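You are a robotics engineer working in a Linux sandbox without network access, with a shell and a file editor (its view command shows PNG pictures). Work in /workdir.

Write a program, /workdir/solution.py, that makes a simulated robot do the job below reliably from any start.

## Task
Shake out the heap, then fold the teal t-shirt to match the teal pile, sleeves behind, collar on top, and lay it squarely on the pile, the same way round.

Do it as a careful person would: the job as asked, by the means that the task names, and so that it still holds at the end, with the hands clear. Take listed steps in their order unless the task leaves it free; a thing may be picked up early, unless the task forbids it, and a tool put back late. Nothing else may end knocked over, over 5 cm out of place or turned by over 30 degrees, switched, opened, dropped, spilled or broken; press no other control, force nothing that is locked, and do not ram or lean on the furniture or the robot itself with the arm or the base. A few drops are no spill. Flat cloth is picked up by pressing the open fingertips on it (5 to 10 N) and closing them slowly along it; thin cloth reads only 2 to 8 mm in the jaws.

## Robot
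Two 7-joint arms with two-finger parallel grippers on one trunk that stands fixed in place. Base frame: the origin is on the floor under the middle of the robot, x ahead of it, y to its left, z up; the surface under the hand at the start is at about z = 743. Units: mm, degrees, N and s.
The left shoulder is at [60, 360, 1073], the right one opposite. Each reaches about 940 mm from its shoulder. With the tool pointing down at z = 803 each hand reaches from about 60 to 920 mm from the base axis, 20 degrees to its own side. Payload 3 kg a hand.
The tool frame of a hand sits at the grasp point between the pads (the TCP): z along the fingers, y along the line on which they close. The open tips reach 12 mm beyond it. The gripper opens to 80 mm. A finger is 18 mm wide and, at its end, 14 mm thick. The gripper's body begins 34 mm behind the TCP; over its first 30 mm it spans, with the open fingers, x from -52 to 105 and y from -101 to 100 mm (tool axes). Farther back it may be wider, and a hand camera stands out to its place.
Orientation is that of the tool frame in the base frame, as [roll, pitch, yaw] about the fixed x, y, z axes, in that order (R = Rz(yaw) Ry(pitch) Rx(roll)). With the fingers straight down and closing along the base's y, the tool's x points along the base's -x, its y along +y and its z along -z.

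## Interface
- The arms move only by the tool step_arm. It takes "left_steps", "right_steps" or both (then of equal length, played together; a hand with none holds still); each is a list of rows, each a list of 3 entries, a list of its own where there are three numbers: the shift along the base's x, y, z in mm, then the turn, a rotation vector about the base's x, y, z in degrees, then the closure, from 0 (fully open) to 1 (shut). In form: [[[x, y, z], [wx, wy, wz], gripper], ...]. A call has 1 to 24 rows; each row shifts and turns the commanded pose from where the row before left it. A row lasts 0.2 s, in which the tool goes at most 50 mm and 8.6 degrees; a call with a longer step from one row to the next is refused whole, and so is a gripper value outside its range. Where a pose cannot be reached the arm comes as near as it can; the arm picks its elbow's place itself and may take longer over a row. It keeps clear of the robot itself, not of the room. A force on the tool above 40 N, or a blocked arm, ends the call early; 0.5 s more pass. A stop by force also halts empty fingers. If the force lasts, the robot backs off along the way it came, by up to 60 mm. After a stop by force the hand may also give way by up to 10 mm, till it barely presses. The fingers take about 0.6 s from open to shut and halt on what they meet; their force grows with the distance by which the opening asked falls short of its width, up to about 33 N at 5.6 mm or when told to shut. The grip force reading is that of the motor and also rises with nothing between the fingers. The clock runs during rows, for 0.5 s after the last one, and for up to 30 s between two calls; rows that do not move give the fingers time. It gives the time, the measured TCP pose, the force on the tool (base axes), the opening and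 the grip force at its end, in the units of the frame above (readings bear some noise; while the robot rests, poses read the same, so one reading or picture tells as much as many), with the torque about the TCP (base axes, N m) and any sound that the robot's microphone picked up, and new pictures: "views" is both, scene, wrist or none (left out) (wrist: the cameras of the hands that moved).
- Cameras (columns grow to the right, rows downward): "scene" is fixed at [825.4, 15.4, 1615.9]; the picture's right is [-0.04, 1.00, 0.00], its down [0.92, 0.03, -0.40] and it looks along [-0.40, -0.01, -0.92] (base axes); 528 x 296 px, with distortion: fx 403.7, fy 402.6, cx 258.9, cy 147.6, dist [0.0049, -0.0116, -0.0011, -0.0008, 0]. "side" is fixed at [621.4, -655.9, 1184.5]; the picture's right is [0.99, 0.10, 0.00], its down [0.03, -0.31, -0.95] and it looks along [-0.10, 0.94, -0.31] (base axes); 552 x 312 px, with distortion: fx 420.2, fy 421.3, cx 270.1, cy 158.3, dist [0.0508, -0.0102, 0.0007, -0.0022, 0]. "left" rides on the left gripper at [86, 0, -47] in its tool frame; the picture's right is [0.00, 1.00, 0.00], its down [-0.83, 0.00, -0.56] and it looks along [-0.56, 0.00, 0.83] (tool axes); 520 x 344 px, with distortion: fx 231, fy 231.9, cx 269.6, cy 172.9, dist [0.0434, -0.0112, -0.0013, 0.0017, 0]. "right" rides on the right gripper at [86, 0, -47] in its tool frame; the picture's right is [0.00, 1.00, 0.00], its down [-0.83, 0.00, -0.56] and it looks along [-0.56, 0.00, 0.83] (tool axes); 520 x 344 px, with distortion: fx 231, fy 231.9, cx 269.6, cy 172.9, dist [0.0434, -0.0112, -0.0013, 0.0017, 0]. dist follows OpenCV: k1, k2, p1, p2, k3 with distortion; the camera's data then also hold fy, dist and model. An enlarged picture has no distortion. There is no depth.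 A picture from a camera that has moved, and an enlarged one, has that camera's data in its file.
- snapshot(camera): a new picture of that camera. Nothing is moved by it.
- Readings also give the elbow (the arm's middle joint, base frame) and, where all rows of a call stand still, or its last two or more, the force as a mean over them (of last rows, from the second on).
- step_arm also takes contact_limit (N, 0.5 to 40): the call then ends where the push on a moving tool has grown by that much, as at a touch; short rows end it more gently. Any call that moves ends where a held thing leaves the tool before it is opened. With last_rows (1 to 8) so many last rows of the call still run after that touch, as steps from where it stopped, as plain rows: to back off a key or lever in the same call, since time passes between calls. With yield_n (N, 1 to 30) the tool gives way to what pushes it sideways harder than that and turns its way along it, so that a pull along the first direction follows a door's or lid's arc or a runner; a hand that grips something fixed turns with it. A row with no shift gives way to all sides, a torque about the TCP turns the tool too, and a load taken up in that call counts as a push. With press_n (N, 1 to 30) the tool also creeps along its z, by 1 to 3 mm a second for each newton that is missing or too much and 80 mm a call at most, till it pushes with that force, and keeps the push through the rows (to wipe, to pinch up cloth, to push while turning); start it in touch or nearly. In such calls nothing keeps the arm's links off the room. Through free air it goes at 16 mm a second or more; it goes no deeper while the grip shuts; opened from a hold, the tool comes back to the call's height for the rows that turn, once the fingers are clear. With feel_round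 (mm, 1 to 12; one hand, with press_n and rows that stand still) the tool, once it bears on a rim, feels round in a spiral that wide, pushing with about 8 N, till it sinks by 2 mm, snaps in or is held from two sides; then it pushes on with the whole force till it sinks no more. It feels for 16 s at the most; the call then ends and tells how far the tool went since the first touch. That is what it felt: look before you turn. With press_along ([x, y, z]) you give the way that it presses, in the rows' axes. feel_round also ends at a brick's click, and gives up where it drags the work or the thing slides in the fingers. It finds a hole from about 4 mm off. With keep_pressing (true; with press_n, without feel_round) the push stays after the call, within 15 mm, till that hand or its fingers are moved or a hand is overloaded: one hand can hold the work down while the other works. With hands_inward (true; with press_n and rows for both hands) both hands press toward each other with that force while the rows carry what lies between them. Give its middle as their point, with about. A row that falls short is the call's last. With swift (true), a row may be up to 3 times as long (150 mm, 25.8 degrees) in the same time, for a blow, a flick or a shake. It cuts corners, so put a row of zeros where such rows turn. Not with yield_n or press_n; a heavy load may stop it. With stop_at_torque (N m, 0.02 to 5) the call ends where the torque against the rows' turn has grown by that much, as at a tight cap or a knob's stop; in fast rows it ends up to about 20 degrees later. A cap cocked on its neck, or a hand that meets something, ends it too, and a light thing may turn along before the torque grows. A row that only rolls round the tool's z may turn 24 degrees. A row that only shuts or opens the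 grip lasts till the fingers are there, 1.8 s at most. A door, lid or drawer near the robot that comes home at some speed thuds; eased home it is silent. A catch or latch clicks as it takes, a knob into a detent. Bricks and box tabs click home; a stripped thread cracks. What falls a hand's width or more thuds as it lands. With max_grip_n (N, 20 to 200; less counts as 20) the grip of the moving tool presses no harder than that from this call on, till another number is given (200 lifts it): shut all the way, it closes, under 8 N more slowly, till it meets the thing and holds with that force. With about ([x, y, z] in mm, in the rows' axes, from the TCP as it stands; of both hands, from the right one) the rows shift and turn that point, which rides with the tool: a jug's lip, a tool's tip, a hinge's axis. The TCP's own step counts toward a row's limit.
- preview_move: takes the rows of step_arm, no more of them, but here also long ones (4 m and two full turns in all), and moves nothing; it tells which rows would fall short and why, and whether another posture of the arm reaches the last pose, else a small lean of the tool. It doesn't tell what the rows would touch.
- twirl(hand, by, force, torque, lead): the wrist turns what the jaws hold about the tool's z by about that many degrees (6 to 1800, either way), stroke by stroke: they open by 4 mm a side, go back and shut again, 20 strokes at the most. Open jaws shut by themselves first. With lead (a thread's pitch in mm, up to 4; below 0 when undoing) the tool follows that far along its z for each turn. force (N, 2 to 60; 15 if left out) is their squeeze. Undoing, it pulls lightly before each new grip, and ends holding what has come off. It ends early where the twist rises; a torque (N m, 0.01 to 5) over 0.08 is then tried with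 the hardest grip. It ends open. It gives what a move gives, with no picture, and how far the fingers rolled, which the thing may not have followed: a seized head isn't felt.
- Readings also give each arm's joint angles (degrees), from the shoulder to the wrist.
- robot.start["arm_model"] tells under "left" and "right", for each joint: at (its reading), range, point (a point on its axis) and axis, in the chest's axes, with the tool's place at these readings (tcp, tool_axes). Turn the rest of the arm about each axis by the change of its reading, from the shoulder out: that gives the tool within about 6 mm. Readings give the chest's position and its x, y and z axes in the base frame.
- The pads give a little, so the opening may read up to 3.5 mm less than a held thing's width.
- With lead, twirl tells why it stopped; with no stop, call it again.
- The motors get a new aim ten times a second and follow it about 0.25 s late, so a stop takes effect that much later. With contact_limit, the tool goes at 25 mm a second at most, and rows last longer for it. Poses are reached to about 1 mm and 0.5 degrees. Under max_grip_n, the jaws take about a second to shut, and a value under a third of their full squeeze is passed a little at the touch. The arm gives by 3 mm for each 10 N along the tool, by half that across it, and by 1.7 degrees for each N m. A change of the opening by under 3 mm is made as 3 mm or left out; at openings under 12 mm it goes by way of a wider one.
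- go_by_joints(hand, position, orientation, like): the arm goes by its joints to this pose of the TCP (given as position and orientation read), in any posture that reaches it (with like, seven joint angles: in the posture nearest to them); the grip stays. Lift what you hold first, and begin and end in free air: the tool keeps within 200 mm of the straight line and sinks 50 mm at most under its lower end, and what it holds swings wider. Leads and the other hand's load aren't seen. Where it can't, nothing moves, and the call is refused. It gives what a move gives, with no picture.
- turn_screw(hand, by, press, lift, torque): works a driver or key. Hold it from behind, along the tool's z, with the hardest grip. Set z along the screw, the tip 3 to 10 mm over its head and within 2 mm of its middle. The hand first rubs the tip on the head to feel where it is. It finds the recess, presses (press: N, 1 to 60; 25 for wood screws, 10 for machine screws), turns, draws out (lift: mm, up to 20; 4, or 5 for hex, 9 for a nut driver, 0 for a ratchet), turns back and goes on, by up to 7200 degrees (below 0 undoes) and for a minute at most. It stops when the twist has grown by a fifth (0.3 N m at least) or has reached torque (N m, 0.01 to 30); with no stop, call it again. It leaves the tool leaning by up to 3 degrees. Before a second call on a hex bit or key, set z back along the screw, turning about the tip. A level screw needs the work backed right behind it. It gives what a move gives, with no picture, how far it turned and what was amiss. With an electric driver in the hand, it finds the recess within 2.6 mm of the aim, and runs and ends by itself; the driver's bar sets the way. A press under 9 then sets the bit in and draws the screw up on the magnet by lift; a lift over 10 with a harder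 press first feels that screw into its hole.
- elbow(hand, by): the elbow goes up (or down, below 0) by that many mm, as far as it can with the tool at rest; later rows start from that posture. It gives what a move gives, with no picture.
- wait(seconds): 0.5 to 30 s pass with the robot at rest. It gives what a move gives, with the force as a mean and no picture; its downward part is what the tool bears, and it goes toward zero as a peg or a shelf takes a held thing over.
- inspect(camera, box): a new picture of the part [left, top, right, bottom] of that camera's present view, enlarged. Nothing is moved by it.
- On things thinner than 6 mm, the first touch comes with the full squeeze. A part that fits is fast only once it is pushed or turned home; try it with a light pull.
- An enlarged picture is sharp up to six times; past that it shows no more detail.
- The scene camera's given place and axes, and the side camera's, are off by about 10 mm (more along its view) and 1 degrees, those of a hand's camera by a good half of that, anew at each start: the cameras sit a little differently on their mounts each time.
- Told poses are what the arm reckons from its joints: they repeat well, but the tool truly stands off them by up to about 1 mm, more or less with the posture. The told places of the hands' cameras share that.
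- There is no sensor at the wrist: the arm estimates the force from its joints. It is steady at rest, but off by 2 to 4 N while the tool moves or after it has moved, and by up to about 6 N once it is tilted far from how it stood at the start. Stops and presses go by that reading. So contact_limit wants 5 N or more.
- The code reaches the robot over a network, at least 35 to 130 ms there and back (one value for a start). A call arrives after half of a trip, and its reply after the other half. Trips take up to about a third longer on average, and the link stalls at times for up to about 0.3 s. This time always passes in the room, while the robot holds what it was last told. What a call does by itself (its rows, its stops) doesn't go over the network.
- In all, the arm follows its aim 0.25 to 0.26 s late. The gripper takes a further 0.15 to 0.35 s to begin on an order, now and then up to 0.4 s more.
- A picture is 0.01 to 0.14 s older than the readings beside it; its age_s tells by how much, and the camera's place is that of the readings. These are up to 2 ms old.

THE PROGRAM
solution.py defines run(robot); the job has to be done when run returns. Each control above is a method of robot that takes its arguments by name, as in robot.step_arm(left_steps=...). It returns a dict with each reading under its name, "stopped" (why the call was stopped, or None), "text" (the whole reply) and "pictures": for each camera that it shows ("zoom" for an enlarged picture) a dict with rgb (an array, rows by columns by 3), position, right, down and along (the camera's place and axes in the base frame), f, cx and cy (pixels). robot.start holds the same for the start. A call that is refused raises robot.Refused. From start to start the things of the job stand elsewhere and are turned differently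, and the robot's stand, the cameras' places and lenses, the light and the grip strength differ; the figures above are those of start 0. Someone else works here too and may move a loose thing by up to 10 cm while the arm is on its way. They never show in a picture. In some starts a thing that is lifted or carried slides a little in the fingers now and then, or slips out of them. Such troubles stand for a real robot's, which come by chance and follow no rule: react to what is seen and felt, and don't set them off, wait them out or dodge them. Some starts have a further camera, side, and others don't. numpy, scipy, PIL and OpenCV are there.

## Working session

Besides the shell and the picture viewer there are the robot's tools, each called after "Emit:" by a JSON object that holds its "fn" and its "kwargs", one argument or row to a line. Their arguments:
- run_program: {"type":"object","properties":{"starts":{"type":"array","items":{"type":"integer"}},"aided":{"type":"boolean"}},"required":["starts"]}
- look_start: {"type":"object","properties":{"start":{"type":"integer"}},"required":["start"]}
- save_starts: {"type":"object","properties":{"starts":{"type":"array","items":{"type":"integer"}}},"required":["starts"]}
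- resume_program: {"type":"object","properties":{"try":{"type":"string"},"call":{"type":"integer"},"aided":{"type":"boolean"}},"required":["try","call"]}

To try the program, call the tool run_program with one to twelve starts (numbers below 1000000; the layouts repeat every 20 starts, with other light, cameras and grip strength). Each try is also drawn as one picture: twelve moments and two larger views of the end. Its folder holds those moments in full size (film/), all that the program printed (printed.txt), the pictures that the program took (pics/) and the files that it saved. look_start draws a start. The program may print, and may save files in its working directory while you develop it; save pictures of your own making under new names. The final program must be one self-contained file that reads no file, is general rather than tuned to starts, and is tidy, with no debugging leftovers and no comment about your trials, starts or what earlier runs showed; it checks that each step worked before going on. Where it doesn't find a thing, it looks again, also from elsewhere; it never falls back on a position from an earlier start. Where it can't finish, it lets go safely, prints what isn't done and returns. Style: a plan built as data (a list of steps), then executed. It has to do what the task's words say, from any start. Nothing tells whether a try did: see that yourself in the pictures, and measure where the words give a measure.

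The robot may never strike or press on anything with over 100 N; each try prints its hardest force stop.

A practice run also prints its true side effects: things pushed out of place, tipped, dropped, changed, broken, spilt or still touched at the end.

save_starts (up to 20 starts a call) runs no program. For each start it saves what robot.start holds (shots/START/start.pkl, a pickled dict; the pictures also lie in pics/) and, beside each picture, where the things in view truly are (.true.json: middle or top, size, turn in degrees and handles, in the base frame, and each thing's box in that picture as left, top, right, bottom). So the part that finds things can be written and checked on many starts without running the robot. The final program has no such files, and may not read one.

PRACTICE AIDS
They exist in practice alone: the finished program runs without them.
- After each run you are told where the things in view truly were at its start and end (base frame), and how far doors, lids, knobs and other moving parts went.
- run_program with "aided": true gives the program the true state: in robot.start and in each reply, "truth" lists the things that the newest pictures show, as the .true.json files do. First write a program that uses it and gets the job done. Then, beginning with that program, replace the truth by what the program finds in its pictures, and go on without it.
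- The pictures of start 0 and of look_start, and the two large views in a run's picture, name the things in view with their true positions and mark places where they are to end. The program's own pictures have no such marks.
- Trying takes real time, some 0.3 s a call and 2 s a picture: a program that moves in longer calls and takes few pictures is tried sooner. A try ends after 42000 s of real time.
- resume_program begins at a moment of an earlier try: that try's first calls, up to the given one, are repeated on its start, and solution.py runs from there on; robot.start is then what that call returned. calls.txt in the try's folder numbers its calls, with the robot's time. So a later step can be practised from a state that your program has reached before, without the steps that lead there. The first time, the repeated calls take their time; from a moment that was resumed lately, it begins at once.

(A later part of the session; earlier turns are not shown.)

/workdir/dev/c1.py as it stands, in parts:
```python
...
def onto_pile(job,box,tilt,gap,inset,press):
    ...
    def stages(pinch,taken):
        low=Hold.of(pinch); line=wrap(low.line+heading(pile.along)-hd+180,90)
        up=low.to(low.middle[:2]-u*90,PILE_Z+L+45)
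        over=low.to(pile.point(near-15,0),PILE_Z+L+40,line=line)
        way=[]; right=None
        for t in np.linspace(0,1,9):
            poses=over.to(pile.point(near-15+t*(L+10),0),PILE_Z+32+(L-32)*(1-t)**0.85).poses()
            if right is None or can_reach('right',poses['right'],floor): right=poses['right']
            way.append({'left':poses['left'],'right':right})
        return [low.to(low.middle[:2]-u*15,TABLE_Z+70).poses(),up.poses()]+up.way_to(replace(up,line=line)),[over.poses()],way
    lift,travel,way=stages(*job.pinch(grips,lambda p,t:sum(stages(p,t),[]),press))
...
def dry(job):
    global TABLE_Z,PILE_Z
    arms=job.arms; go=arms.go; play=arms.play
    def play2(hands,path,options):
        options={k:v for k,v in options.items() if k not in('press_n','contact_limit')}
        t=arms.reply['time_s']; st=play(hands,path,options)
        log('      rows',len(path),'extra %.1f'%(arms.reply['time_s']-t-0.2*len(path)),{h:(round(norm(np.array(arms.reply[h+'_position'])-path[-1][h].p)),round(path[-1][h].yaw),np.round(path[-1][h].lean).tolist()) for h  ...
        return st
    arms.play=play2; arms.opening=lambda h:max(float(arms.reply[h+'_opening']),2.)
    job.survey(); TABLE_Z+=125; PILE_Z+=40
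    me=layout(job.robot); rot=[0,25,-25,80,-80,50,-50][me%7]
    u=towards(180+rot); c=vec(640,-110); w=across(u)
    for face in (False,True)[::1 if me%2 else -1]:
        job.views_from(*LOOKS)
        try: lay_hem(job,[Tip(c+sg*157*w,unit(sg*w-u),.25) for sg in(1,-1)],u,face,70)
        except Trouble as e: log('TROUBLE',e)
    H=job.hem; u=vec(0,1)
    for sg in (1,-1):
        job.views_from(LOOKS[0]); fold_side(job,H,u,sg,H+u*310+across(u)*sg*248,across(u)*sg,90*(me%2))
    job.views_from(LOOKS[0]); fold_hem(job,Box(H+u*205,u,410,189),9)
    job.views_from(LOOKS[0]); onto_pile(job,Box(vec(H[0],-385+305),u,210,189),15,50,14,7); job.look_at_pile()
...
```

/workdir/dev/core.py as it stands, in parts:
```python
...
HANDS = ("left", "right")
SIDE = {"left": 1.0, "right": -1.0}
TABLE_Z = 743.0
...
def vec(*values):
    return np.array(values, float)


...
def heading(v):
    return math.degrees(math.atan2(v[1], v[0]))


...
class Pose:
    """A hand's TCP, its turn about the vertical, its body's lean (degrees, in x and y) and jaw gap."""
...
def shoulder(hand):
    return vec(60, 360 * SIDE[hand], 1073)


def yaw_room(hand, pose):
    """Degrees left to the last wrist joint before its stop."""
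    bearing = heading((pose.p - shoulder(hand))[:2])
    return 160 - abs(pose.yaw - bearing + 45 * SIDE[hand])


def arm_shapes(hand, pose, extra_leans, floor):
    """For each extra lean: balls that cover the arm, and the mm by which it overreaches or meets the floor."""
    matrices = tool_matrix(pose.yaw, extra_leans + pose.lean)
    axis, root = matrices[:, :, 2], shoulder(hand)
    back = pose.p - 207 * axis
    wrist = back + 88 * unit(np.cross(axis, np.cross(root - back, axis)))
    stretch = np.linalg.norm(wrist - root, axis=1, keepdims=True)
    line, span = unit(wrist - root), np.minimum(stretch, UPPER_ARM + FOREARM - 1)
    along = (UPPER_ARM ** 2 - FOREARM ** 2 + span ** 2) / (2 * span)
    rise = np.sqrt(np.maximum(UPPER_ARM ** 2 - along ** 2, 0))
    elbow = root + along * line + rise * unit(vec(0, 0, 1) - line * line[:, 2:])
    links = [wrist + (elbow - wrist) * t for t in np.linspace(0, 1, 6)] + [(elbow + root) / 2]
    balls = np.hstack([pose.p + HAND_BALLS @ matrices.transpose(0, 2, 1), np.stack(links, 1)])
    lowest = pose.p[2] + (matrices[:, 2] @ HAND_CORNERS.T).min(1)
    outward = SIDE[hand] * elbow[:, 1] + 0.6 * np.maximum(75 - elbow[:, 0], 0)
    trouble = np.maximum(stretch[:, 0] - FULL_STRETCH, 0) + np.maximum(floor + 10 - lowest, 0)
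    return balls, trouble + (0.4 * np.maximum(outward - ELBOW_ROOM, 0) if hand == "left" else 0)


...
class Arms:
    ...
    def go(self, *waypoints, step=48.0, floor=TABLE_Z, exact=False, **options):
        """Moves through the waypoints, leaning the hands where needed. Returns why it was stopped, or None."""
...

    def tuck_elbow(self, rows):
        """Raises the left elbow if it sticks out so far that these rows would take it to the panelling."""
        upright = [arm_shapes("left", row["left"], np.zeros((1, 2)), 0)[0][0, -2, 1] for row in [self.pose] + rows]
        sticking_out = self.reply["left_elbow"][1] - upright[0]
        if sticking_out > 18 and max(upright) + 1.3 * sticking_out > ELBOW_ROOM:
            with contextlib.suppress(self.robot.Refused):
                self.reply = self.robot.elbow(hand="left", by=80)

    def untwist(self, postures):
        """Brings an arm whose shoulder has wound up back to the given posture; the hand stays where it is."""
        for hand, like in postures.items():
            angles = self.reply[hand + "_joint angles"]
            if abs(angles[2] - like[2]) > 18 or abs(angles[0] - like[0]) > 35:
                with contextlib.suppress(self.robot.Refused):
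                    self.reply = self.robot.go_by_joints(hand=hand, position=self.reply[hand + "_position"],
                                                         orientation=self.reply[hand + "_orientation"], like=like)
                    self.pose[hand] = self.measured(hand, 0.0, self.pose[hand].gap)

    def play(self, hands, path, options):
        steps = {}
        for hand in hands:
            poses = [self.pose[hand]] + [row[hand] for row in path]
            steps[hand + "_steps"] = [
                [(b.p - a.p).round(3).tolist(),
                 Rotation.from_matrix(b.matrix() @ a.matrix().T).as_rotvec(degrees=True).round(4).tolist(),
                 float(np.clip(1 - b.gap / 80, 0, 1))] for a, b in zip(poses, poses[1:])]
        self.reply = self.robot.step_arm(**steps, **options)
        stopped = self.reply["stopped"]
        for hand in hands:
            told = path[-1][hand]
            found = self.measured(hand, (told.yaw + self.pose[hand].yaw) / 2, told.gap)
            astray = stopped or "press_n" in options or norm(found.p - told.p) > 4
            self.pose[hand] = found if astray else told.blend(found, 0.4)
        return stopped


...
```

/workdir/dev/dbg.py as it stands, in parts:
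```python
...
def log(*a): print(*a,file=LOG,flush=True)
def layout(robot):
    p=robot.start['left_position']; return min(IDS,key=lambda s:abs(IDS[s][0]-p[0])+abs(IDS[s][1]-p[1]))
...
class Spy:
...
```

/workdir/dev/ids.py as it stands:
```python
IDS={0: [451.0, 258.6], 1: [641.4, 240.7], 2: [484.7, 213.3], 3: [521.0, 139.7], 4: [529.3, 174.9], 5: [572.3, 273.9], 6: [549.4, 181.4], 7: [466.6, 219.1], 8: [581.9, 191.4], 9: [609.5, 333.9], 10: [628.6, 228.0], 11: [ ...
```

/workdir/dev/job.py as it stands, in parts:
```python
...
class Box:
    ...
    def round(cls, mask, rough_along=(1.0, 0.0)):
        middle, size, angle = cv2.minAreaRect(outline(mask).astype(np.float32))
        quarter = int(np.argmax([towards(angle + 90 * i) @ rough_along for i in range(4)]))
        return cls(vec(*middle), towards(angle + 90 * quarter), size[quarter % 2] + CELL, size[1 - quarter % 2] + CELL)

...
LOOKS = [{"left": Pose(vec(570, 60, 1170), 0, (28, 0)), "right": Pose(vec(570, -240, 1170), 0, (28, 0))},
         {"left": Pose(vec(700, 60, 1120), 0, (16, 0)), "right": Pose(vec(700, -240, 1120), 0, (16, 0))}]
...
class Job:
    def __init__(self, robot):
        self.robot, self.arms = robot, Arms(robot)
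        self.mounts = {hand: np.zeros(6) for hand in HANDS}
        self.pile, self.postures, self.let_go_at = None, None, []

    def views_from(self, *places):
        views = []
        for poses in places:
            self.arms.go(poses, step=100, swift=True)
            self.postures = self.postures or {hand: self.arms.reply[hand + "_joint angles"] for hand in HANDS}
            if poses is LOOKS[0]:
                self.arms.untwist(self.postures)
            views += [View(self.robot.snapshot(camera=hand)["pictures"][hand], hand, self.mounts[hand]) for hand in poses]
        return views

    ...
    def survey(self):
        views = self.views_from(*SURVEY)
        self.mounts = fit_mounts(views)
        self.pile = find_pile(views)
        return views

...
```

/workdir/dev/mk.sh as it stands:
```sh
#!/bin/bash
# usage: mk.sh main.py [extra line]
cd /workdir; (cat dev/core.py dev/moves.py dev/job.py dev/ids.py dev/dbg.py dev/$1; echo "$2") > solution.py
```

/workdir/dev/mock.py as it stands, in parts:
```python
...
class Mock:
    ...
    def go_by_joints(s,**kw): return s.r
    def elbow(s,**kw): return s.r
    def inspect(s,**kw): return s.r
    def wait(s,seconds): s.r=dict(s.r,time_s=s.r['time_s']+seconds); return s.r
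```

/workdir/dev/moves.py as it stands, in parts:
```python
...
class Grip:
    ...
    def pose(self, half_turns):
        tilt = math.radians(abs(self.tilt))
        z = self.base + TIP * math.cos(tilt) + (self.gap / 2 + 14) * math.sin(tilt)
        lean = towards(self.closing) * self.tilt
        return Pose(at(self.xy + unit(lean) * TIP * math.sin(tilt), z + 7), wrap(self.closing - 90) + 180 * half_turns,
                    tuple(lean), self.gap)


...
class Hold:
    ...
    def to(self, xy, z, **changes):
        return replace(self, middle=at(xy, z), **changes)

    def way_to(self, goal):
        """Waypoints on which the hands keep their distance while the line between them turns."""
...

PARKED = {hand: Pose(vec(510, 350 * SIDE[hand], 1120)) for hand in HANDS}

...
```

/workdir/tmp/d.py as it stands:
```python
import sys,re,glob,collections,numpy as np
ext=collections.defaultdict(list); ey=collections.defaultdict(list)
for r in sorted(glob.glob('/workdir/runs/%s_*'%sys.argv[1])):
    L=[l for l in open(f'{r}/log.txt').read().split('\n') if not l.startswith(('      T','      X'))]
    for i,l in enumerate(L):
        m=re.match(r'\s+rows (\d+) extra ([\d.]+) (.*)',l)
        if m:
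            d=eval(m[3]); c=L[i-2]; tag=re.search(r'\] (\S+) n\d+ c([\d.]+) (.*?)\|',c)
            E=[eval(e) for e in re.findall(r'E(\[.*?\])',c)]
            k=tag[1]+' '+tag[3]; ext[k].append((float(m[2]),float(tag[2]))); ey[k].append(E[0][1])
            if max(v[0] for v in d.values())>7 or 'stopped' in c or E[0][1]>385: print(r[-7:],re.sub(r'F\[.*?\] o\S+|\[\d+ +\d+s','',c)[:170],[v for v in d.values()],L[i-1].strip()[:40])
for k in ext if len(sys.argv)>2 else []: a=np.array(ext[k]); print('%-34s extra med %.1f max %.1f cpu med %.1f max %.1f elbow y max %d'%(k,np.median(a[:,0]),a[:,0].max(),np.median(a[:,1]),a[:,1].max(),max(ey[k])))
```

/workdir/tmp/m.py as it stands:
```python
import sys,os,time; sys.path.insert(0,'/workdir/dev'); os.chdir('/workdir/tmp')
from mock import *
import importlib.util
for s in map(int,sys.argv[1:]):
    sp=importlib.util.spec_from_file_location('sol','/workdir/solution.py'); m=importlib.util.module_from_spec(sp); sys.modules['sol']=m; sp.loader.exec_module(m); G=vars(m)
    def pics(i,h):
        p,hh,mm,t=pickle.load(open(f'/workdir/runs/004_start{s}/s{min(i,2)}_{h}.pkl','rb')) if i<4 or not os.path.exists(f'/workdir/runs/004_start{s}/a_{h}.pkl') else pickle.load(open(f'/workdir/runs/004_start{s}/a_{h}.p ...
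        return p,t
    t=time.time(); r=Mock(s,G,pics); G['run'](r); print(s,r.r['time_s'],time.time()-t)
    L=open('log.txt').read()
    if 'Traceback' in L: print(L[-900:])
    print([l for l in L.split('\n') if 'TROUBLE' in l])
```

```bash
cd /workdir; python3 tmp/d.py 014 | cut -c1-300; grep -h -E "TROUBLE|Trouble:|Error|  X " runs/014_*/log.txt | cut -c1-300; python3 tmp/sw.py 014 1 | grep -B1 -A1 tuck | cut -c1-170; grep -h tuck runs/014_*/log.txt | sed -E 's/F\[[^]]*\] o[0-9.]+//g' | cut -c1-150
```

```text
_start0   123.5] dry/onto_pile n5 c0.0 swift | l [470, 351, 1057.8]  E[75, 450, 1387] | r [532, 216, 1059.4]  E[245, -168, 1262]  [(1, -66, [16.0, 0.0]), (2, 114, [0.0, 0.0])] J [[55, -21, -50, 132, -14, 78, -52], [4
_start1   125.3] dry/onto_pile n5 c0.0 swift | l [532, 120, 1062.3]  E[183, 434, 1367] | r [516, -22, 1061.0]  E[152, -308, 1382] stopped in row 4 (left hand): the force on the t [(251, -95, [8.0, 0.0]), (244, 85, [0.0, 0.0])] J [[-66, 24, 99, 122, -27, 64, -48], [3,
start12    54.4] lay_hem/spread n12 c0.3 swift | l [659, 162, 1184.7]  E[199, 388, 1367] | r [340, 162, 1185.7]  E[4, -276, 1384]  [(1, -180, [0.0, 24.0]), (1, 0, [0.0, -32.0])] J [[-42, 15, 60, 95, 10, 70, -166], [-10
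start12   127.4] dry/onto_pile n6 c0.0 swift | l [528, 109, 1062.8]  E[189, 435, 1363] | r [462, -15, 1061.8]  E[111, -311, 1392] stopped in row 4 (left hand): the force on the t [(305, -117, [0.0, 0.0]), (295, 63, [0.0, -8.0])] J [[-63, 26, 98, 122, -29, 65, -68], [21
_start2   129.1] dry/onto_pile n5 c0.0 swift | l [507, 310, 1057.9]  E[60, 411, 1396] | r [568, 174, 1059.0]  E[252, -189, 1274]  [(1, -66, [0.0, 0.0]), (1, 114, [0.0, 0.0])] J [[37, -18, -29, 138, -10, 59, -51], [3
_start2   131.8] dry/onto_pile n9 c0.0 swift | l [507, 311, 1057.6]  E[59, 406, 1396] | r [568, 174, 1059.7]  E[252, -189, 1274] stopped in row 1 (left hand): the arm was blocked [(290, -66, [0.0, 0.0]), (219, 114, [-24.0, -24.0])] J [[34, -18, -27, 138, -10, 59, -52], [3
_start3   121.8] dry/onto_pile n6 c0.0 swift | l [535, 88, 1062.4]  E[202, 429, 1359] | r [513, -25, 1062.7]  E[147, -310, 1384] stopped in row 4 (left hand): the force on the to [(297, -99, [8.0, 0.0]), (264, 81, [0.0, 0.0])] J [[-58, 26, 94, 120, -29, 63, -51], [2,
_start8   117.0] dry/onto_pile n4 c0.0 swift | l [472, 304, 1057.4]  E[57, 398, 1397] | r [523, 165, 1057.4]  E[220, -228, 1325]  [(1, -70, [8.0, -8.0]), (2, 110, [0.0, -8.0])] J [[33, -18, -21, 137, -13, 70, -51], [3
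<run_path>.Trouble: the cloth is not held: stopped in row 1 (left hand): the arm was blocked (forearm on something outside); the commanded pose is now the measured one
<run_path>.Trouble: the cloth is not held: stopped in row 4 (left hand): the force on the tool passed its limit at 40 N (the readings are from after the stop); the commanded pose is now the measured one
<run_path>.Trouble: the cloth is not held: stopped in row 4 (left hand): the force on the tool passed its limit at 40 N (the readings are from after the stop); the commanded pose is now the measured one
<run_path>.Trouble: the cloth is not held: stopped in row 1 (left hand): the arm was blocked (forearm on something outside); the commanded pose is now the measured one
<run_path>.Trouble: the cloth is not held: stopped in row 4 (left hand): the force on the tool passed its limit at 40 N (the readings are from after the stop); the commanded pose is now the measured one
<run_path>.Trouble: the cloth is not held: stopped in row 1 (left hand): the arm was blocked (forearm on something outside); the commanded pose is now the measured one
t1 dry/onto_pile        n10 [11 -2] planar [96 86] true [96 86] [[563, -9, 1070], [543, -161, 1063]] [[1, 16, 39], [-4, -4, 26]]
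t1 onto_pile/tuck_elbow n 0 [11 -2] planar [96 86] true [96 86] [[563, -9, 1070], [543, -161, 1063]] [[1, 16, 39], [-4, -4, 26]]
t1 dry/onto_pile        n 5 [26  3] planar [94 96] true [94 96] [[535, 124, 1062], [518, -24, 1060]] [[-66, 24, 99], [3, 5, 34]]
[19    50s   19.0] spread/tuck_elbow n0 c0.1 hand by | l [625, 32, 886.8]  E[285, 285, 1297] | r [626, -252, 887.1]  E[240, -323, 1343] 
[43   162s   61.1] pinch/tuck_elbow n0 c0.8 hand by | l [569, 59, 1170.2]  E[262, 294, 1321] | r [570, -239, 1170.5]  E[207, -335, 1364] 
[74   329s  124.4] onto_pile/tuck_elbow n0 c0.0 hand by | l [471, 352, 1058.4]  E[75, 449, 1387] | r [532, 216, 1057.8]  E[245, -170, 1264] 
[71   359s  123.0] onto_pile/tuck_elbow n0 c0.0 hand by | l [557, -12, 1063.7]  E[209, 304, 1358] | r [543, -161, 1063.6]  E[113, -327, 1394] 
[37   150s   55.8] spread/tuck_elbow n0 c0.0 hand by | l [659, 161, 1185.0]  E[192, 358, 1372] | r [341, 161, 1185.3]  E[5, -276, 1384] 
[72   330s  125.0] onto_pile/tuck_elbow n0 c0.1 hand by | l [533, -19, 1063.1]  E[192, 303, 1366] | r [467, -152, 1062.9]  E[51, -347, 1399] 
[19    67s   20.0] spread/tuck_elbow n0 c0.1 hand by | l [686, 25, 887.5]  E[303, 249, 1260] | r [566, -233, 886.9]  E[204, -321, 1364] 
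[70   339s  120.2] onto_pile/tuck_elbow n0 c0.2 hand by | l [574, 4, 897.3]  E[283, 265, 1292] | r [426, 5, 893.9]  E[175, -267, 1364] 
[73   359s  130.0] onto_pile/tuck_elbow n0 c0.0 hand by | l [507, 310, 1057.9]  E[60, 411, 1396] | r [568, 174, 1059.8]  E[252, -189, 1274] 
[71   339s  118.8] onto_pile/tuck_elbow n0 c0.1 hand by | l [562, -13, 1063.4]  E[212, 303, 1357] | r [538, -160, 1063.3]  E[107, -326, 1394] 
[70   286s  109.9] onto_pile/tuck_elbow n0 c0.2 hand by | l [575, 4, 896.8]  E[288, 275, 1291] | r [425, 4, 893.7]  E[177, -268, 1364] 
[73   309s  117.8] onto_pile/tuck_elbow n0 c0.0 hand by | l [472, 304, 1058.3]  E[57, 397, 1397] | r [524, 163, 1057.9]  E[220, -229, 1326] 
```

```bash
cd /workdir; python3 - <<'E'
p='dev/core.py'; s=open(p).read()
old=s[s.index("    def tuck_elbow("):s.index("    def play(")]
s=s.replace(old,'''    def tuck_elbow(self, rows):
        """Turns the left elbow inward if these rows could take it to the panelling beside it."""
        upright = [arm_shapes("left", row["left"], np.zeros((1, 2)), 0)[0][0, -2, 1] for row in [self.pose] + rows]
        sticking_out = self.reply["left_elbow"][1] - upright[0]
        if sticking_out > -8 and max(upright[1:]) + 1.5 * sticking_out > 350 and upright[-1] > upright[0] + 15:
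            self.set_posture("left", -20 if self.reply["left_joint angles"][1] > 0 else 15)

    def set_posture(self, hand, twist=0.0):
        """Brings the upper arm's twist to this angle; the hand ends where it is."""
        angles, model = np.array(self.reply[hand + "_joint angles"]), self.robot.start["arm_model"][hand]
        if abs(angles[2] - twist) < 20:
            return
        bearing, goal = heading(self.pose[hand].p - shoulder(hand)), tool_points(model, angles)
        guess = [-SIDE[hand] * bearing - twist, 20, twist, 100, 0, 80, SIDE[hand] * (self.pose[hand].yaw - bearing)]
        like = least_squares(lambda q: np.r_[(tool_points(model, q) - goal).ravel(), q[2] - twist], guess).x
        with contextlib.suppress(self.robot.Refused):
            self.reply = self.robot.go_by_joints(hand=hand, position=self.reply[hand + "_position"],
                                                 orientation=self.reply[hand + "_orientation"], like=like.tolist())

''')
s=s.replace('''def yaw_room(''','''def tool_points(model, angles):
    """The TCP and the ends of the tool's axes at these joint angles."""
    points = np.array(model["tcp"]) + 100 * np.vstack([np.zeros(3), model["tool_axes"]])
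    for axis, point, change in reversed(list(zip(model["axis"], model["point"], np.subtract(angles, model["at"])))):
        points = Rotation.from_rotvec(np.array(axis) * change, degrees=True).apply(points - point) + point
    return points


def yaw_room(''')
s=s.replace("0.6 * np.maximum(75 - elbow[:, 0], 0)","0.6 * np.maximum(75 + np.clip(pose.p[1] - 115, 0, 115) - elbow[:, 0], 0)")
open(p,'w').write(s)
p='dev/job.py'; s=open(p).read()
s=s.replace('''            self.postures = self.postures or {hand: self.arms.reply[hand + "_joint angles"] for hand in HANDS}
            if poses is LOOKS[0]:
                self.arms.untwist(self.postures)
''','''            for hand in HANDS if poses is LOOKS[0] else ():
                self.arms.set_posture(hand)
''').replace("self.pile, self.postures, self.let_go_at = None, None, []","self.pile, self.let_go_at = None, []")
open(p,'w').write(s)
p='dev/moves.py'; s=open(p).read()
s=s.replace("Pose(vec(510, 350 * SIDE[hand], 1120))","Pose(vec(600, 300 * SIDE[hand], 1130), 0, (24, 0))")
open(p,'w').write(s)
p='dev/c1.py'; s=open(p).read()
s=s.replace("up.way_to(replace(up,line=line))","up.way_to(up.to(vec(590,up.middle[1]),up.middle[2],line=line))")
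s=s.replace("    job.survey(); TABLE_Z+=125","    log(job.robot.preview_move(left_steps=[[[100,100,-100],[0,0,0],0]]))\n    job.survey(); TABLE_Z+=125")
open(p,'w').write(s)
p='dev/mock.py'; s=open(p).read()
s=s.replace("    def inspect(","    def preview_move(s,**kw): return 0\n    def inspect(")
open(p,'w').write(s)
E
dev/mk.sh c1.py "DRY=True; VIEWS=None"; python3 tmp/m.py 4; grep -A2 -E "onto" tmp/log.txt | grep -v " J " | sed -E 's/F\[[^]]*\] o[0-9.]+ E\[[^]]*\]//g' | grep -v "^--" | cut -c1-130 | tail -12
```

```text
4 85.95000000000003 9.665372848510742
[]
[68     9s   74.5] onto_pile/pinch n3 c0.0  | l [574, 4, 896.69]  | r [425, 4, 893.69]  
      rows 3 extra 0.6 {'left': (0, -180, [24.0, 15.0]), 'right': (0, 0, [-24.0, 15.0])}
[69     9s   75.7] onto_pile/pinch n3 c0.0 max_grip_n | l [574, 4, 896.69]  | r [425, 4, 893.69]  
      rows 3 extra 0.6 {'left': (0, -180, [24.0, 15.0]), 'right': (0, 0, [-24.0, 15.0])}
[70     9s   78.4] dry/onto_pile n10 c0.3 swift | l [590, -11, 1063.02]  | r [590, -160, 1063.02]  
      rows 10 extra 0.7 {'left': (0, -90, [0.0, 0.0]), 'right': (0, 90, [0.0, 0.0])}
[71    10s   80.0] dry/onto_pile n5 c0.1 swift | l [526, 363, 1058.02]  | r [526, 214, 1058.02]  
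      rows 5 extra 0.7 {'left': (0, -90, [24.0, -8.0]), 'right': (0, 90, [0.0, -16.0])}
[72    10s   82.7] dry/onto_pile n10 c0.1 swift | l [732, 363, 854.02]  | r [706, 214, 882.02]  
      rows 10 extra 0.7 {'left': (0, -90, [0.0, 0.0]), 'right': (0, 90, [-16.0, -24.0])}
[73    10s   84.1] onto_pile/let_go n4 c0.0  | l [732, 363, 979.02]  | r [706, 214, 1007.02]  
      rows 4 extra 0.7 {'left': (0, -90, [0.0, -0.0]), 'right': (0, 90, [-16.0, -24.0])}
```

Emit:
{"fn": "run_program", "kwargs": {
  "starts": [0,1,2,3,8,12,18,9],
  "aided": true
}}

```text
start 0: the program ran to its end; ended at 126 s after 75 calls; force stops 0; side effects: none; picture: runs/015_start0/film.png
truly, at the start (base frame, mm): teal t-shirt middle [673.0, 22.0, 775.0], its own corners (two of the hem, then the upper outer ends) [[594.0, 17.0, 744.0], [666.0, 27.0, 744.0], [722.0, -76.0, 744.0], [618.0, 99.0, 744.0]], the middle of its top edge [757.0, 1.0, 748.0], 20% lying open; folded teal t-shirt middle [617.0, 334.0, 771.0], turned -65.0 degrees; folded teal t-shirt middle [624.0, 340.0, 750.0], turned -68.0 degrees
truly, at the end (base frame, mm): teal t-shirt middle [673.0, 22.0, 775.0], its own corners (two of the hem, then the upper outer ends) [[594.0, 17.0, 744.0], [666.0, 27.0, 744.0], [722.0, -76.0, 744.0], [618.0, 99.0, 744.0]], the middle of its top edge [757.0, 1.0, 748.0], 20% lying open; folded teal t-shirt middle [617.0, 334.0, 771.0], turned -65.0 degrees; folded teal t-shirt middle [624.0, 340.0, 750.0], turned -68.0 degrees
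error

start 1: the program ran to its end; ended at 125 s after 73 calls; force stops 1, the hardest at 40 N; side effects: none; picture: runs/015_start1/film.png
truly, at the start (base frame, mm): teal t-shirt middle [673.0, -27.0, 775.0], its own corners (two of the hem, then the upper outer ends) [[594.0, -32.0, 744.0], [666.0, -23.0, 744.0], [722.0, -126.0, 744.0], [618.0, 49.0, 744.0]], the middle of its top edge [757.0, -49.0, 748.0], 20% lying open; folded teal t-shirt middle [609.0, 280.0, 771.0], turned -95.0 degrees; folded teal t-shirt middle [619.0, 278.0, 750.0], turned -98.0 degrees; wicker basket middle [945.0, 343.0, 785.0], turned -90.0 degrees; gift tray middle [592.0, -577.0, 755.0], turned -90.0 degrees
truly, at the end (base frame, mm): teal t-shirt middle [673.0, -27.0, 775.0], its own corners (two of the hem, then the upper outer ends) [[594.0, -32.0, 744.0], [666.0, -23.0, 744.0], [722.0, -126.0, 744.0], [618.0, 49.0, 744.0]], the middle of its top edge [757.0, -49.0, 748.0], 20% lying open; folded teal t-shirt middle [609.0, 280.0, 771.0], turned -95.0 degrees; folded teal t-shirt middle [619.0, 278.0, 750.0], turned -98.0 degrees
error

start 2: the program ran to its end; ended at 132 s after 75 calls; force stops 0; side effects: pressed on side panelling with the arm or base; picture: runs/015_start2/film.png
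truly, at the start (base frame, mm): teal t-shirt middle [671.0, -50.0, 778.0], its own corners (two of the hem, then the upper outer ends) [[663.0, -93.0, 744.0], [643.0, -43.0, 745.0], [660.0, 66.0, 744.0], [728.0, -89.0, 744.0]], the middle of its top edge [671.0, -20.0, 800.0], 18% lying open; folded teal t-shirt middle [647.0, 292.0, 771.0], turned -66.0 degrees; folded teal t-shirt middle [654.0, 298.0, 750.0], turned -68.0 degrees
truly, at the end (base frame, mm): teal t-shirt middle [671.0, -50.0, 778.0], its own corners (two of the hem, then the upper outer ends) [[663.0, -93.0, 744.0], [643.0, -43.0, 745.0], [660.0, 66.0, 744.0], [728.0, -89.0, 744.0]], the middle of its top edge [671.0, -20.0, 800.0], 18% lying open; folded teal t-shirt middle [647.0, 292.0, 771.0], turned -66.0 degrees; folded teal t-shirt middle [654.0, 298.0, 750.0], turned -68.0 degrees
error

start 3: the program ran to its end; ended at 132 s after 75 calls; force stops 0; side effects: none; picture: runs/015_start3/film.png
truly, at the start (base frame, mm): teal t-shirt middle [673.0, -28.0, 775.0], its own corners (two of the hem, then the upper outer ends) [[594.0, -33.0, 744.0], [666.0, -23.0, 744.0], [722.0, -126.0, 744.0], [618.0, 49.0, 744.0]], the middle of its top edge [757.0, -49.0, 748.0], 20% lying open; folded teal t-shirt middle [591.0, 284.0, 771.0], turned -99.0 degrees; folded teal t-shirt middle [601.0, 281.0, 750.0], turned -101.0 degrees
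truly, at the end (base frame, mm): teal t-shirt middle [673.0, -28.0, 775.0], its own corners (two of the hem, then the upper outer ends) [[594.0, -33.0, 744.0], [666.0, -23.0, 744.0], [722.0, -126.0, 744.0], [618.0, 49.0, 744.0]], the middle of its top edge [757.0, -49.0, 748.0], 20% lying open; folded teal t-shirt middle [591.0, 284.0, 771.0], turned -99.0 degrees; folded teal t-shirt middle [601.0, 281.0, 750.0], turned -101.0 degrees
error

start 8: the program ran to its end; ended at 127 s after 75 calls; force stops 1, the hardest at 40 N; side effects: none; picture: runs/015_start8/film.png
truly, at the start (base frame, mm): teal t-shirt middle [667.0, -46.0, 775.0], its own corners (two of the hem, then the upper outer ends) [[746.0, -41.0, 744.0], [674.0, -51.0, 744.0], [618.0, 52.0, 744.0], [722.0, -123.0, 744.0]], the middle of its top edge [583.0, -24.0, 748.0], 20% lying open; folded teal t-shirt middle [618.0, 276.0, 771.0], turned -69.0 degrees; folded teal t-shirt middle [626.0, 285.0, 750.0], turned -71.0 degrees
truly, at the end (base frame, mm): teal t-shirt middle [667.0, -46.0, 775.0], its own corners (two of the hem, then the upper outer ends) [[746.0, -41.0, 744.0], [674.0, -51.0, 744.0], [618.0, 52.0, 744.0], [722.0, -123.0, 744.0]], the middle of its top edge [583.0, -24.0, 748.0], 20% lying open; folded teal t-shirt middle [618.0, 276.0, 771.0], turned -69.0 degrees; folded teal t-shirt middle [626.0, 285.0, 750.0], turned -71.0 degrees
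error

start 12: the program ran to its end; ended at 126 s after 76 calls; force stops 0; side effects: none; picture: runs/015_start12/film.png
truly, at the start (base frame, mm): teal t-shirt middle [669.0, -24.0, 778.0], its own corners (two of the hem, then the upper outer ends) [[677.0, 20.0, 744.0], [697.0, -30.0, 745.0], [680.0, -139.0, 744.0], [612.0, 15.0, 744.0]], the middle of its top edge [669.0, -53.0, 800.0], 18% lying open; folded teal t-shirt middle [597.0, 290.0, 771.0], turned -116.0 degrees; folded teal t-shirt middle [606.0, 294.0, 750.0], turned -119.0 degrees
truly, at the end (base frame, mm): teal t-shirt middle [669.0, -24.0, 778.0], its own corners (two of the hem, then the upper outer ends) [[677.0, 20.0, 744.0], [697.0, -30.0, 745.0], [680.0, -139.0, 744.0], [612.0, 15.0, 744.0]], the middle of its top edge [669.0, -53.0, 800.0], 18% lying open; folded teal t-shirt middle [597.0, 290.0, 771.0], turned -116.0 degrees; folded teal t-shirt middle [606.0, 294.0, 750.0], turned -119.0 degrees
error

start 18: the program ran to its end; ended at 133 s after 75 calls; force stops 0; side effects: pressed on side panelling with the arm or base; picture: runs/015_start18/film.png
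truly, at the start (base frame, mm): teal t-shirt middle [671.0, -50.0, 778.0], its own corners (two of the hem, then the upper outer ends) [[663.0, -93.0, 744.0], [643.0, -43.0, 745.0], [660.0, 66.0, 744.0], [728.0, -89.0, 744.0]], the middle of its top edge [671.0, -20.0, 800.0], 18% lying open; folded teal t-shirt middle [590.0, 361.0, 771.0], turned -86.0 degrees; folded teal t-shirt middle [602.0, 368.0, 750.0], turned -88.0 degrees
truly, at the end (base frame, mm): teal t-shirt middle [671.0, -50.0, 778.0], its own corners (two of the hem, then the upper outer ends) [[663.0, -93.0, 744.0], [643.0, -43.0, 745.0], [660.0, 66.0, 744.0], [728.0, -89.0, 744.0]], the middle of its top edge [671.0, -20.0, 800.0], 18% lying open; folded teal t-shirt middle [590.0, 361.0, 771.0], turned -86.0 degrees; folded teal t-shirt middle [602.0, 368.0, 750.0], turned -88.0 degrees
error

start 9: the program ran to its end; ended at 123 s after 73 calls; force stops 0; side effects: none; picture: runs/015_start9/film.png
truly, at the start (base frame, mm): teal t-shirt middle [667.0, 4.0, 775.0], its own corners (two of the hem, then the upper outer ends) [[746.0, 9.0, 744.0], [674.0, -1.0, 744.0], [618.0, 102.0, 744.0], [722.0, -73.0, 744.0]], the middle of its top edge [583.0, 26.0, 748.0], 20% lying open; folded teal t-shirt middle [655.0, 375.0, 771.0], turned -96.0 degrees; folded teal t-shirt middle [665.0, 372.0, 750.0], turned -99.0 degrees; gift tray middle [592.0, -527.0, 755.0], turned -90.0 degrees
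truly, at the end (base frame, mm): teal t-shirt middle [667.0, 4.0, 775.0], its own corners (two of the hem, then the upper outer ends) [[746.0, 9.0, 744.0], [674.0, -1.0, 744.0], [618.0, 102.0, 744.0], [722.0, -73.0, 744.0]], the middle of its top edge [583.0, 26.0, 748.0], 20% lying open; folded teal t-shirt middle [655.0, 375.0, 771.0], turned -96.0 degrees; folded teal t-shirt middle [665.0, 372.0, 750.0], turned -99.0 degrees
error
```

```bash
cd /workdir; head -1 runs/015_start1/log.txt | cut -c1-600; python3 tmp/d.py 015 | cut -c1-300; grep -h -E "TROUBLE|Trouble:|Error|  X " runs/015_*/log.txt | cut -c1-300; python3 tmp/sw.py 015 1 | grep -B1 -A1 -E "tuck|onto" | cut -c1-170
```

```text
{'stopped': None, 'text': 'every row is in reach', 'every row is in reach': '', 'truth': [{'name': 'teal t-shirt', 'centre': [673.0, -27.0, 775.0], 'corners': [[572.0, 24.0, 746.0], [721.0, -145.0, 752.0], [770.0, -80.0, 768.0], [602.0, 72.0, 747.0]], 'top_z': 854.0, 'own_corners': [[594.0, -32.0, 744.0], [666.0, -23.0, 744.0], [722.0, -126.0, 744.0], [618.0, 49.0, 744.0]], 'lies_open': 0.2, 'neck': [757.0, -49.0, 748.0]}, {'name': 'folded teal t-shirt', 'centre': [609.0, 280.0, 771.0], 'size': [189.0, 229.0, 21.0], 'yaw': -95.0, 'tilt': 0, 'foot_top_z': [761.0, 782.0]}, {'name': 'folded teal 
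_start0   126.4] dry/onto_pile n6 c0.1 swift | l [508, 189, 1061.6]  E[181, 485, 1350] | r [568, 62, 1061.7]  E[209, -263, 1347] stopped in row 5 (left hand): the arm was blocked [(165, -65, [40.0, 0.0]), (155, 115, [0.0, -8.0])] J [[-73, 33, 105, 124, -33, 78, -18], [2
_start1   124.7] dry/onto_pile n5 c0.1 swift | l [556, 113, 1065.7]  E[208, 435, 1354] | r [544, -23, 1062.4]  E[174, -305, 1374] stopped in row 4 (left hand): the force on the t [(262, -95, [32.0, -8.0]), (249, 86, [0.0, -16.0])] J [[-57, 28, 92, 117, -31, 66, -47], [7,
start12   125.5] dry/onto_pile n6 c0.1 swift | l [572, 189, 1061.6]  E[172, 427, 1372] | r [505, 63, 1062.6]  E[178, -276, 1366] stopped in row 5 (left hand): the arm was blocked [(232, -116, [32.0, 0.0]), (225, 63, [0.0, -16.0])] J [[-70, 20, 94, 120, -22, 64, -82], [23
start18   133.1] dry/onto_pile n6 c0.2 swift | l [545, 128, 1061.5]  E[184, 427, 1368] | r [551, 14, 1059.6]  E[184, -288, 1367] stopped in row 4 (left hand): the arm was blocked [(315, -87, [48.0, 0.0]), (282, 93, [0.0, -16.0])] J [[-64, 23, 96, 121, -25, 64, -43], [20
_start2   131.9] dry/onto_pile n5 c0.1 swift | l [531, 114, 1061.9]  E[181, 432, 1368] | r [590, 28, 1062.1]  E[217, -264, 1343] stopped in row 4 (left hand): the arm was blocked [(198, -66, [24.0, -8.0]), (149, 114, [0.0, -8.0])] J [[-66, 24, 100, 123, -27, 63, -19], [2
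_start3   131.5] dry/onto_pile n6 c0.2 swift | l [563, 108, 1064.1]  E[211, 425, 1355] | r [538, -30, 1062.0]  E[165, -308, 1378] stopped in row 4 (left hand): the arm was blocke [(284, -100, [32.0, -16.0]), (275, 80, [0.0, -24.0])] J [[-53, 26, 88, 115, -30, 66, -53], [5,
_start8   127.0] dry/onto_pile n5 c0.1 swift | l [526, 97, 1062.8]  E[197, 438, 1359] | r [581, -31, 1060.8]  E[190, -290, 1364] stopped in row 4 (left hand): the force on the to [(212, -69, [32.0, -8.0]), (201, 111, [0.0, -8.0])] J [[-61, 27, 98, 121, -30, 65, -19], [22
_start9   123.2] dry/onto_pile n7 c0.1 swift | l [557, 323, 1063.6]  E[163, 471, 1362] | r [535, 187, 1060.4]  E[256, -207, 1285] stopped in row 7 (left hand): the arm was blocke [(143, -96, [32.0, -8.0]), (131, 84, [0.0, -24.0])] J [[-80, 24, 92, 116, -20, 81, -75], [28
<run_path>.Trouble: the cloth is not held: stopped in row 5 (left hand): the arm was blocked (forearm on something outside); the commanded pose is now the measured one
<run_path>.Trouble: the cloth is not held: stopped in row 4 (left hand): the force on the tool passed its limit at 40 N (the readings are from after the stop); the commanded pose is now the measured one
<run_path>.Trouble: the cloth is not held: stopped in row 5 (left hand): the arm was blocked (forearm on something outside); the commanded pose is now the measured one
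<run_path>.Trouble: the cloth is not held: stopped in row 4 (left hand): the arm was blocked; the commanded pose is now the measured one
<run_path>.Trouble: the cloth is not held: stopped in row 4 (left hand): the arm was blocked (forearm on something outside); the commanded pose is now the measured one
<run_path>.Trouble: the cloth is not held: stopped in row 4 (left hand): the arm was blocked (forearm on something outside); the commanded pose is now the measured one
<run_path>.Trouble: the cloth is not held: stopped in row 4 (left hand): the force on the tool passed its limit at 40 N (the readings are from after the stop); the commanded pose is now the measured one
<run_path>.Trouble: the cloth is not held: stopped in row 7 (left hand): the arm was blocked (forearm on something outside); the commanded pose is now the measured one
t1 survey/views_from    n 5 [1 1] planar [296 295] true [296 295] [[603, 300, 1062], [599, -291, 1057]] [[7, 4, 8], [8, 5, 8]]
t1 tuck_elbow/set_posture n 0 [-1  1] planar [291 290] true [291 290] [[600, 295, 1062], [599, -291, 1057]] [[30, 4, -15], [8, 5, 8]]
t1 survey/views_from    n 4 [ 1 -2] planar [283 299] true [283 299] [[519, 200, 1020], [519, -195, 1022]] [[31, -6, -11], [11, -13, 9]]
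--
t1 dry/views_from       n 3 [6 0] planar [218 205] true [218 205] [[574, 65, 1169], [569, -241, 1176]] [[16, 26, 13], [11, 12, 0]]
t1 onto_pile/pinch      n10 [27  2] planar [ 67 135] true [102 164] [[621, 1, 955], [478, 6, 961]] [[-4, 44, 41], [30, 6, 15]]
t1 onto_pile/pinch      n 3 [28  4] planar [ 36 105] true [ 68 133] [[629, 3, 902], [482, 1, 900]] [[-3, 48, 39], [31, 16, 15]]
t1 onto_pile/pinch      n 3 [28  4] planar [ 36 105] true [ 68 133] [[626, 4, 901], [482, 1, 900]] [[-3, 48, 39], [31, 16, 15]]
t1 dry/onto_pile        n10 [13  1] planar [93 80] true [93 80] [[594, -15, 1060], [586, -161, 1065]] [[5, 22, 35], [-1, 3, 22]]
t1 dry/onto_pile        n 5 [31  5] planar [90 85] true [90 85] [[557, 113, 1066], [544, -26, 1059]] [[-57, 28, 92], [7, 9, 29]]
```

```bash
cd /workdir; cat > dev/e3.py <<'E'

def main(robot):
    job=Job(robot); me=layout(robot); arms=job.arms
    arms.tuck_elbow=lambda rows:None
    def P(x,y,z,yaw,lean=(0,0)): return Pose(vec(x,y,z),yaw,lean,0.)
    def st(tag):
        r=arms.reply; log('S',tag,[round(v) for v in r['left_position']],'E',[round(v) for v in r['left_elbow']],[round(v) for v in r['left_joint angles']],'R',[round(v) for v in r['right_elbow']],[round(v) for v in r['right_joint angles']],r['stopped'])
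    def reset(twist,yl,yr,y0,sp):
        arms.go({'left':P(590,y0,1060,yl),'right':P(590,y0-330,1060,yr)},step=100,swift=True,exact=True)
        for h,tw in (('left',twist+25),('left',twist),('right',0)):
            arms.set_posture(h,tw)
        if sp<330: arms.go({'right':P(590,y0-sp,1060,yr)},exact=True)
        st('reset')
    twist={0:35,1:35,2:35,3:0,4:0,5:-20,6:35,8:35}[me]
    yl,yr={6:(0,0),8:(90,-90)}.get(me,(-90,90))
    step={1:25,4:25}.get(me,80); parts={2:4,1:1}.get(me,1)
    for sp,both,dx in ((330,False,0),(330,True,0),(150,True,0),(150,True,-45),(330,False,-45),(200,True,0)):
        reset(twist,yl,yr,-60,sp)
        for k in range(1,parts+1):
            g={'left':P(590+dx*k/parts,-60+160*k/parts,1060,yl),'right':P(590+dx*k/parts,-60-sp+160*k/parts,1060,yr)}
            if not both: del g['right']
            arms.go(g,step=step,swift=step>50,exact=True); st((sp,both,dx))
        if sp==150 and dx==0:
            try: robot.go_by_joints(hand='left',position=arms.reply['left_position'],orientation=arms.reply['left_orientation'],like=[50,20,-20,110,0,80,-60]); log('S gbj ok')
            except robot.Refused as e: log('S refused',e)
def run(robot):
    try: main(Spy(robot,9000))
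    except Exception: log(traceback.format_exc()); print('error')
E
dev/mk.sh e3.py "VIEWS=None"
```

```text
(no output)
```

Emit:
{"fn": "run_program", "kwargs": {
  "starts": [0,1,2,3,5,6,8],
  "aided": true
}}

```text
start 0: the program ran to its end; ended at 40 s after 22 calls; force stops 0; side effects: none; picture: runs/016_start0/film.png
truly, at the start (base frame, mm): teal t-shirt middle [673.0, 22.0, 775.0], its own corners (two of the hem, then the upper outer ends) [[594.0, 17.0, 744.0], [666.0, 27.0, 744.0], [722.0, -76.0, 744.0], [618.0, 99.0, 744.0]], the middle of its top edge [757.0, 1.0, 748.0], 20% lying open; folded teal t-shirt middle [617.0, 334.0, 771.0], turned -65.0 degrees; folded teal t-shirt middle [624.0, 340.0, 750.0], turned -68.0 degrees
truly, at the end (base frame, mm): teal t-shirt middle [673.0, 22.0, 775.0], its own corners (two of the hem, then the upper outer ends) [[594.0, 17.0, 744.0], [666.0, 27.0, 744.0], [722.0, -76.0, 744.0], [618.0, 99.0, 744.0]], the middle of its top edge [757.0, 1.0, 748.0], 20% lying open; folded teal t-shirt middle [617.0, 334.0, 771.0], turned -65.0 degrees; folded teal t-shirt middle [624.0, 340.0, 750.0], turned -68.0 degrees

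start 1: the program ran to its end; ended at 43 s after 22 calls; force stops 0; side effects: none; picture: runs/016_start1/film.png
truly, at the start (base frame, mm): teal t-shirt middle [673.0, -27.0, 775.0], its own corners (two of the hem, then the upper outer ends) [[594.0, -32.0, 744.0], [666.0, -23.0, 744.0], [722.0, -126.0, 744.0], [618.0, 49.0, 744.0]], the middle of its top edge [757.0, -49.0, 748.0], 20% lying open; folded teal t-shirt middle [609.0, 280.0, 771.0], turned -95.0 degrees; folded teal t-shirt middle [619.0, 278.0, 750.0], turned -98.0 degrees; wicker basket middle [945.0, 343.0, 785.0], turned -90.0 degrees; gift tray middle [592.0, -577.0, 755.0], turned -90.0 degrees
truly, at the end (base frame, mm): teal t-shirt middle [673.0, -27.0, 775.0], its own corners (two of the hem, then the upper outer ends) [[594.0, -32.0, 744.0], [666.0, -23.0, 744.0], [722.0, -126.0, 744.0], [618.0, 49.0, 744.0]], the middle of its top edge [757.0, -49.0, 748.0], 20% lying open; folded teal t-shirt middle [609.0, 280.0, 771.0], turned -95.0 degrees; folded teal t-shirt middle [619.0, 278.0, 750.0], turned -98.0 degrees

start 2: the program ran to its end; ended at 60 s after 43 calls; force stops 0; side effects: none; picture: runs/016_start2/film.png
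truly, at the start (base frame, mm): teal t-shirt middle [671.0, -50.0, 778.0], its own corners (two of the hem, then the upper outer ends) [[663.0, -93.0, 744.0], [643.0, -43.0, 745.0], [660.0, 66.0, 744.0], [728.0, -89.0, 744.0]], the middle of its top edge [671.0, -20.0, 800.0], 18% lying open; folded teal t-shirt middle [647.0, 292.0, 771.0], turned -66.0 degrees; folded teal t-shirt middle [654.0, 298.0, 750.0], turned -68.0 degrees
truly, at the end (base frame, mm): teal t-shirt middle [671.0, -50.0, 778.0], its own corners (two of the hem, then the upper outer ends) [[663.0, -93.0, 744.0], [643.0, -43.0, 745.0], [660.0, 66.0, 744.0], [728.0, -89.0, 744.0]], the middle of its top edge [671.0, -20.0, 800.0], 18% lying open; folded teal t-shirt middle [647.0, 292.0, 771.0], turned -66.0 degrees; folded teal t-shirt middle [654.0, 298.0, 750.0], turned -68.0 degrees

start 3: the program ran to its end; ended at 48 s after 24 calls; force stops 0; side effects: none; picture: runs/016_start3/film.png
truly, at the start (base frame, mm): teal t-shirt middle [673.0, -28.0, 775.0], its own corners (two of the hem, then the upper outer ends) [[594.0, -33.0, 744.0], [666.0, -23.0, 744.0], [722.0, -126.0, 744.0], [618.0, 49.0, 744.0]], the middle of its top edge [757.0, -49.0, 748.0], 20% lying open; folded teal t-shirt middle [591.0, 284.0, 771.0], turned -99.0 degrees; folded teal t-shirt middle [601.0, 281.0, 750.0], turned -101.0 degrees
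truly, at the end (base frame, mm): teal t-shirt middle [673.0, -28.0, 775.0], its own corners (two of the hem, then the upper outer ends) [[594.0, -33.0, 744.0], [666.0, -23.0, 744.0], [722.0, -126.0, 744.0], [618.0, 49.0, 744.0]], the middle of its top edge [757.0, -49.0, 748.0], 20% lying open; folded teal t-shirt middle [591.0, 284.0, 771.0], turned -99.0 degrees; folded teal t-shirt middle [601.0, 281.0, 750.0], turned -101.0 degrees

start 5: the program ran to its end; ended at 44 s after 23 calls; force stops 0; side effects: none; picture: runs/016_start5/film.png
truly, at the start (base frame, mm): teal t-shirt middle [669.0, -23.0, 778.0], its own corners (two of the hem, then the upper outer ends) [[677.0, 20.0, 744.0], [697.0, -30.0, 745.0], [680.0, -139.0, 744.0], [612.0, 16.0, 744.0]], the middle of its top edge [669.0, -53.0, 800.0], 18% lying open; folded teal t-shirt middle [659.0, 283.0, 771.0], turned -93.0 degrees; folded teal t-shirt middle [669.0, 283.0, 750.0], turned -96.0 degrees
truly, at the end (base frame, mm): teal t-shirt middle [669.0, -23.0, 778.0], its own corners (two of the hem, then the upper outer ends) [[677.0, 20.0, 744.0], [697.0, -30.0, 745.0], [680.0, -139.0, 744.0], [612.0, 16.0, 744.0]], the middle of its top edge [669.0, -53.0, 800.0], 18% lying open; folded teal t-shirt middle [659.0, 283.0, 771.0], turned -93.0 degrees; folded teal t-shirt middle [669.0, 283.0, 750.0], turned -96.0 degrees

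start 6: the program ran to its end; ended at 56 s after 28 calls; force stops 3, the hardest at 51 N; side effects: none; picture: runs/016_start6/film.png
truly, at the start (base frame, mm): teal t-shirt middle [673.0, -28.0, 775.0], its own corners (two of the hem, then the upper outer ends) [[594.0, -33.0, 744.0], [666.0, -23.0, 744.0], [722.0, -126.0, 744.0], [618.0, 49.0, 744.0]], the middle of its top edge [757.0, -49.0, 748.0], 20% lying open; folded teal t-shirt middle [620.0, 288.0, 771.0], turned -103.0 degrees; folded teal t-shirt middle [629.0, 286.0, 750.0], turned -105.0 degrees
truly, at the end (base frame, mm): teal t-shirt middle [673.0, -28.0, 775.0], its own corners (two of the hem, then the upper outer ends) [[594.0, -33.0, 744.0], [666.0, -23.0, 744.0], [722.0, -126.0, 744.0], [618.0, 49.0, 744.0]], the middle of its top edge [757.0, -49.0, 748.0], 20% lying open; folded teal t-shirt middle [620.0, 288.0, 771.0], turned -103.0 degrees; folded teal t-shirt middle [629.0, 286.0, 750.0], turned -105.0 degrees

start 8: the program ran to its end; ended at 108 s after 30 calls; force stops 2, the hardest at 49 N; side effects: none; picture: runs/016_start8/film.png
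truly, at the start (base frame, mm): teal t-shirt middle [667.0, -46.0, 775.0], its own corners (two of the hem, then the upper outer ends) [[746.0, -41.0, 744.0], [674.0, -51.0, 744.0], [618.0, 52.0, 744.0], [722.0, -123.0, 744.0]], the middle of its top edge [583.0, -24.0, 748.0], 20% lying open; folded teal t-shirt middle [618.0, 276.0, 771.0], turned -69.0 degrees; folded teal t-shirt middle [626.0, 285.0, 750.0], turned -71.0 degrees
truly, at the end (base frame, mm): teal t-shirt middle [667.0, -46.0, 775.0], its own corners (two of the hem, then the upper outer ends) [[746.0, -41.0, 744.0], [674.0, -51.0, 744.0], [618.0, 52.0, 744.0], [722.0, -123.0, 744.0]], the middle of its top edge [583.0, -24.0, 748.0], 20% lying open; folded teal t-shirt middle [618.0, 276.0, 771.0], turned -69.0 degrees; folded teal t-shirt middle [626.0, 285.0, 750.0], turned -71.0 degrees
```

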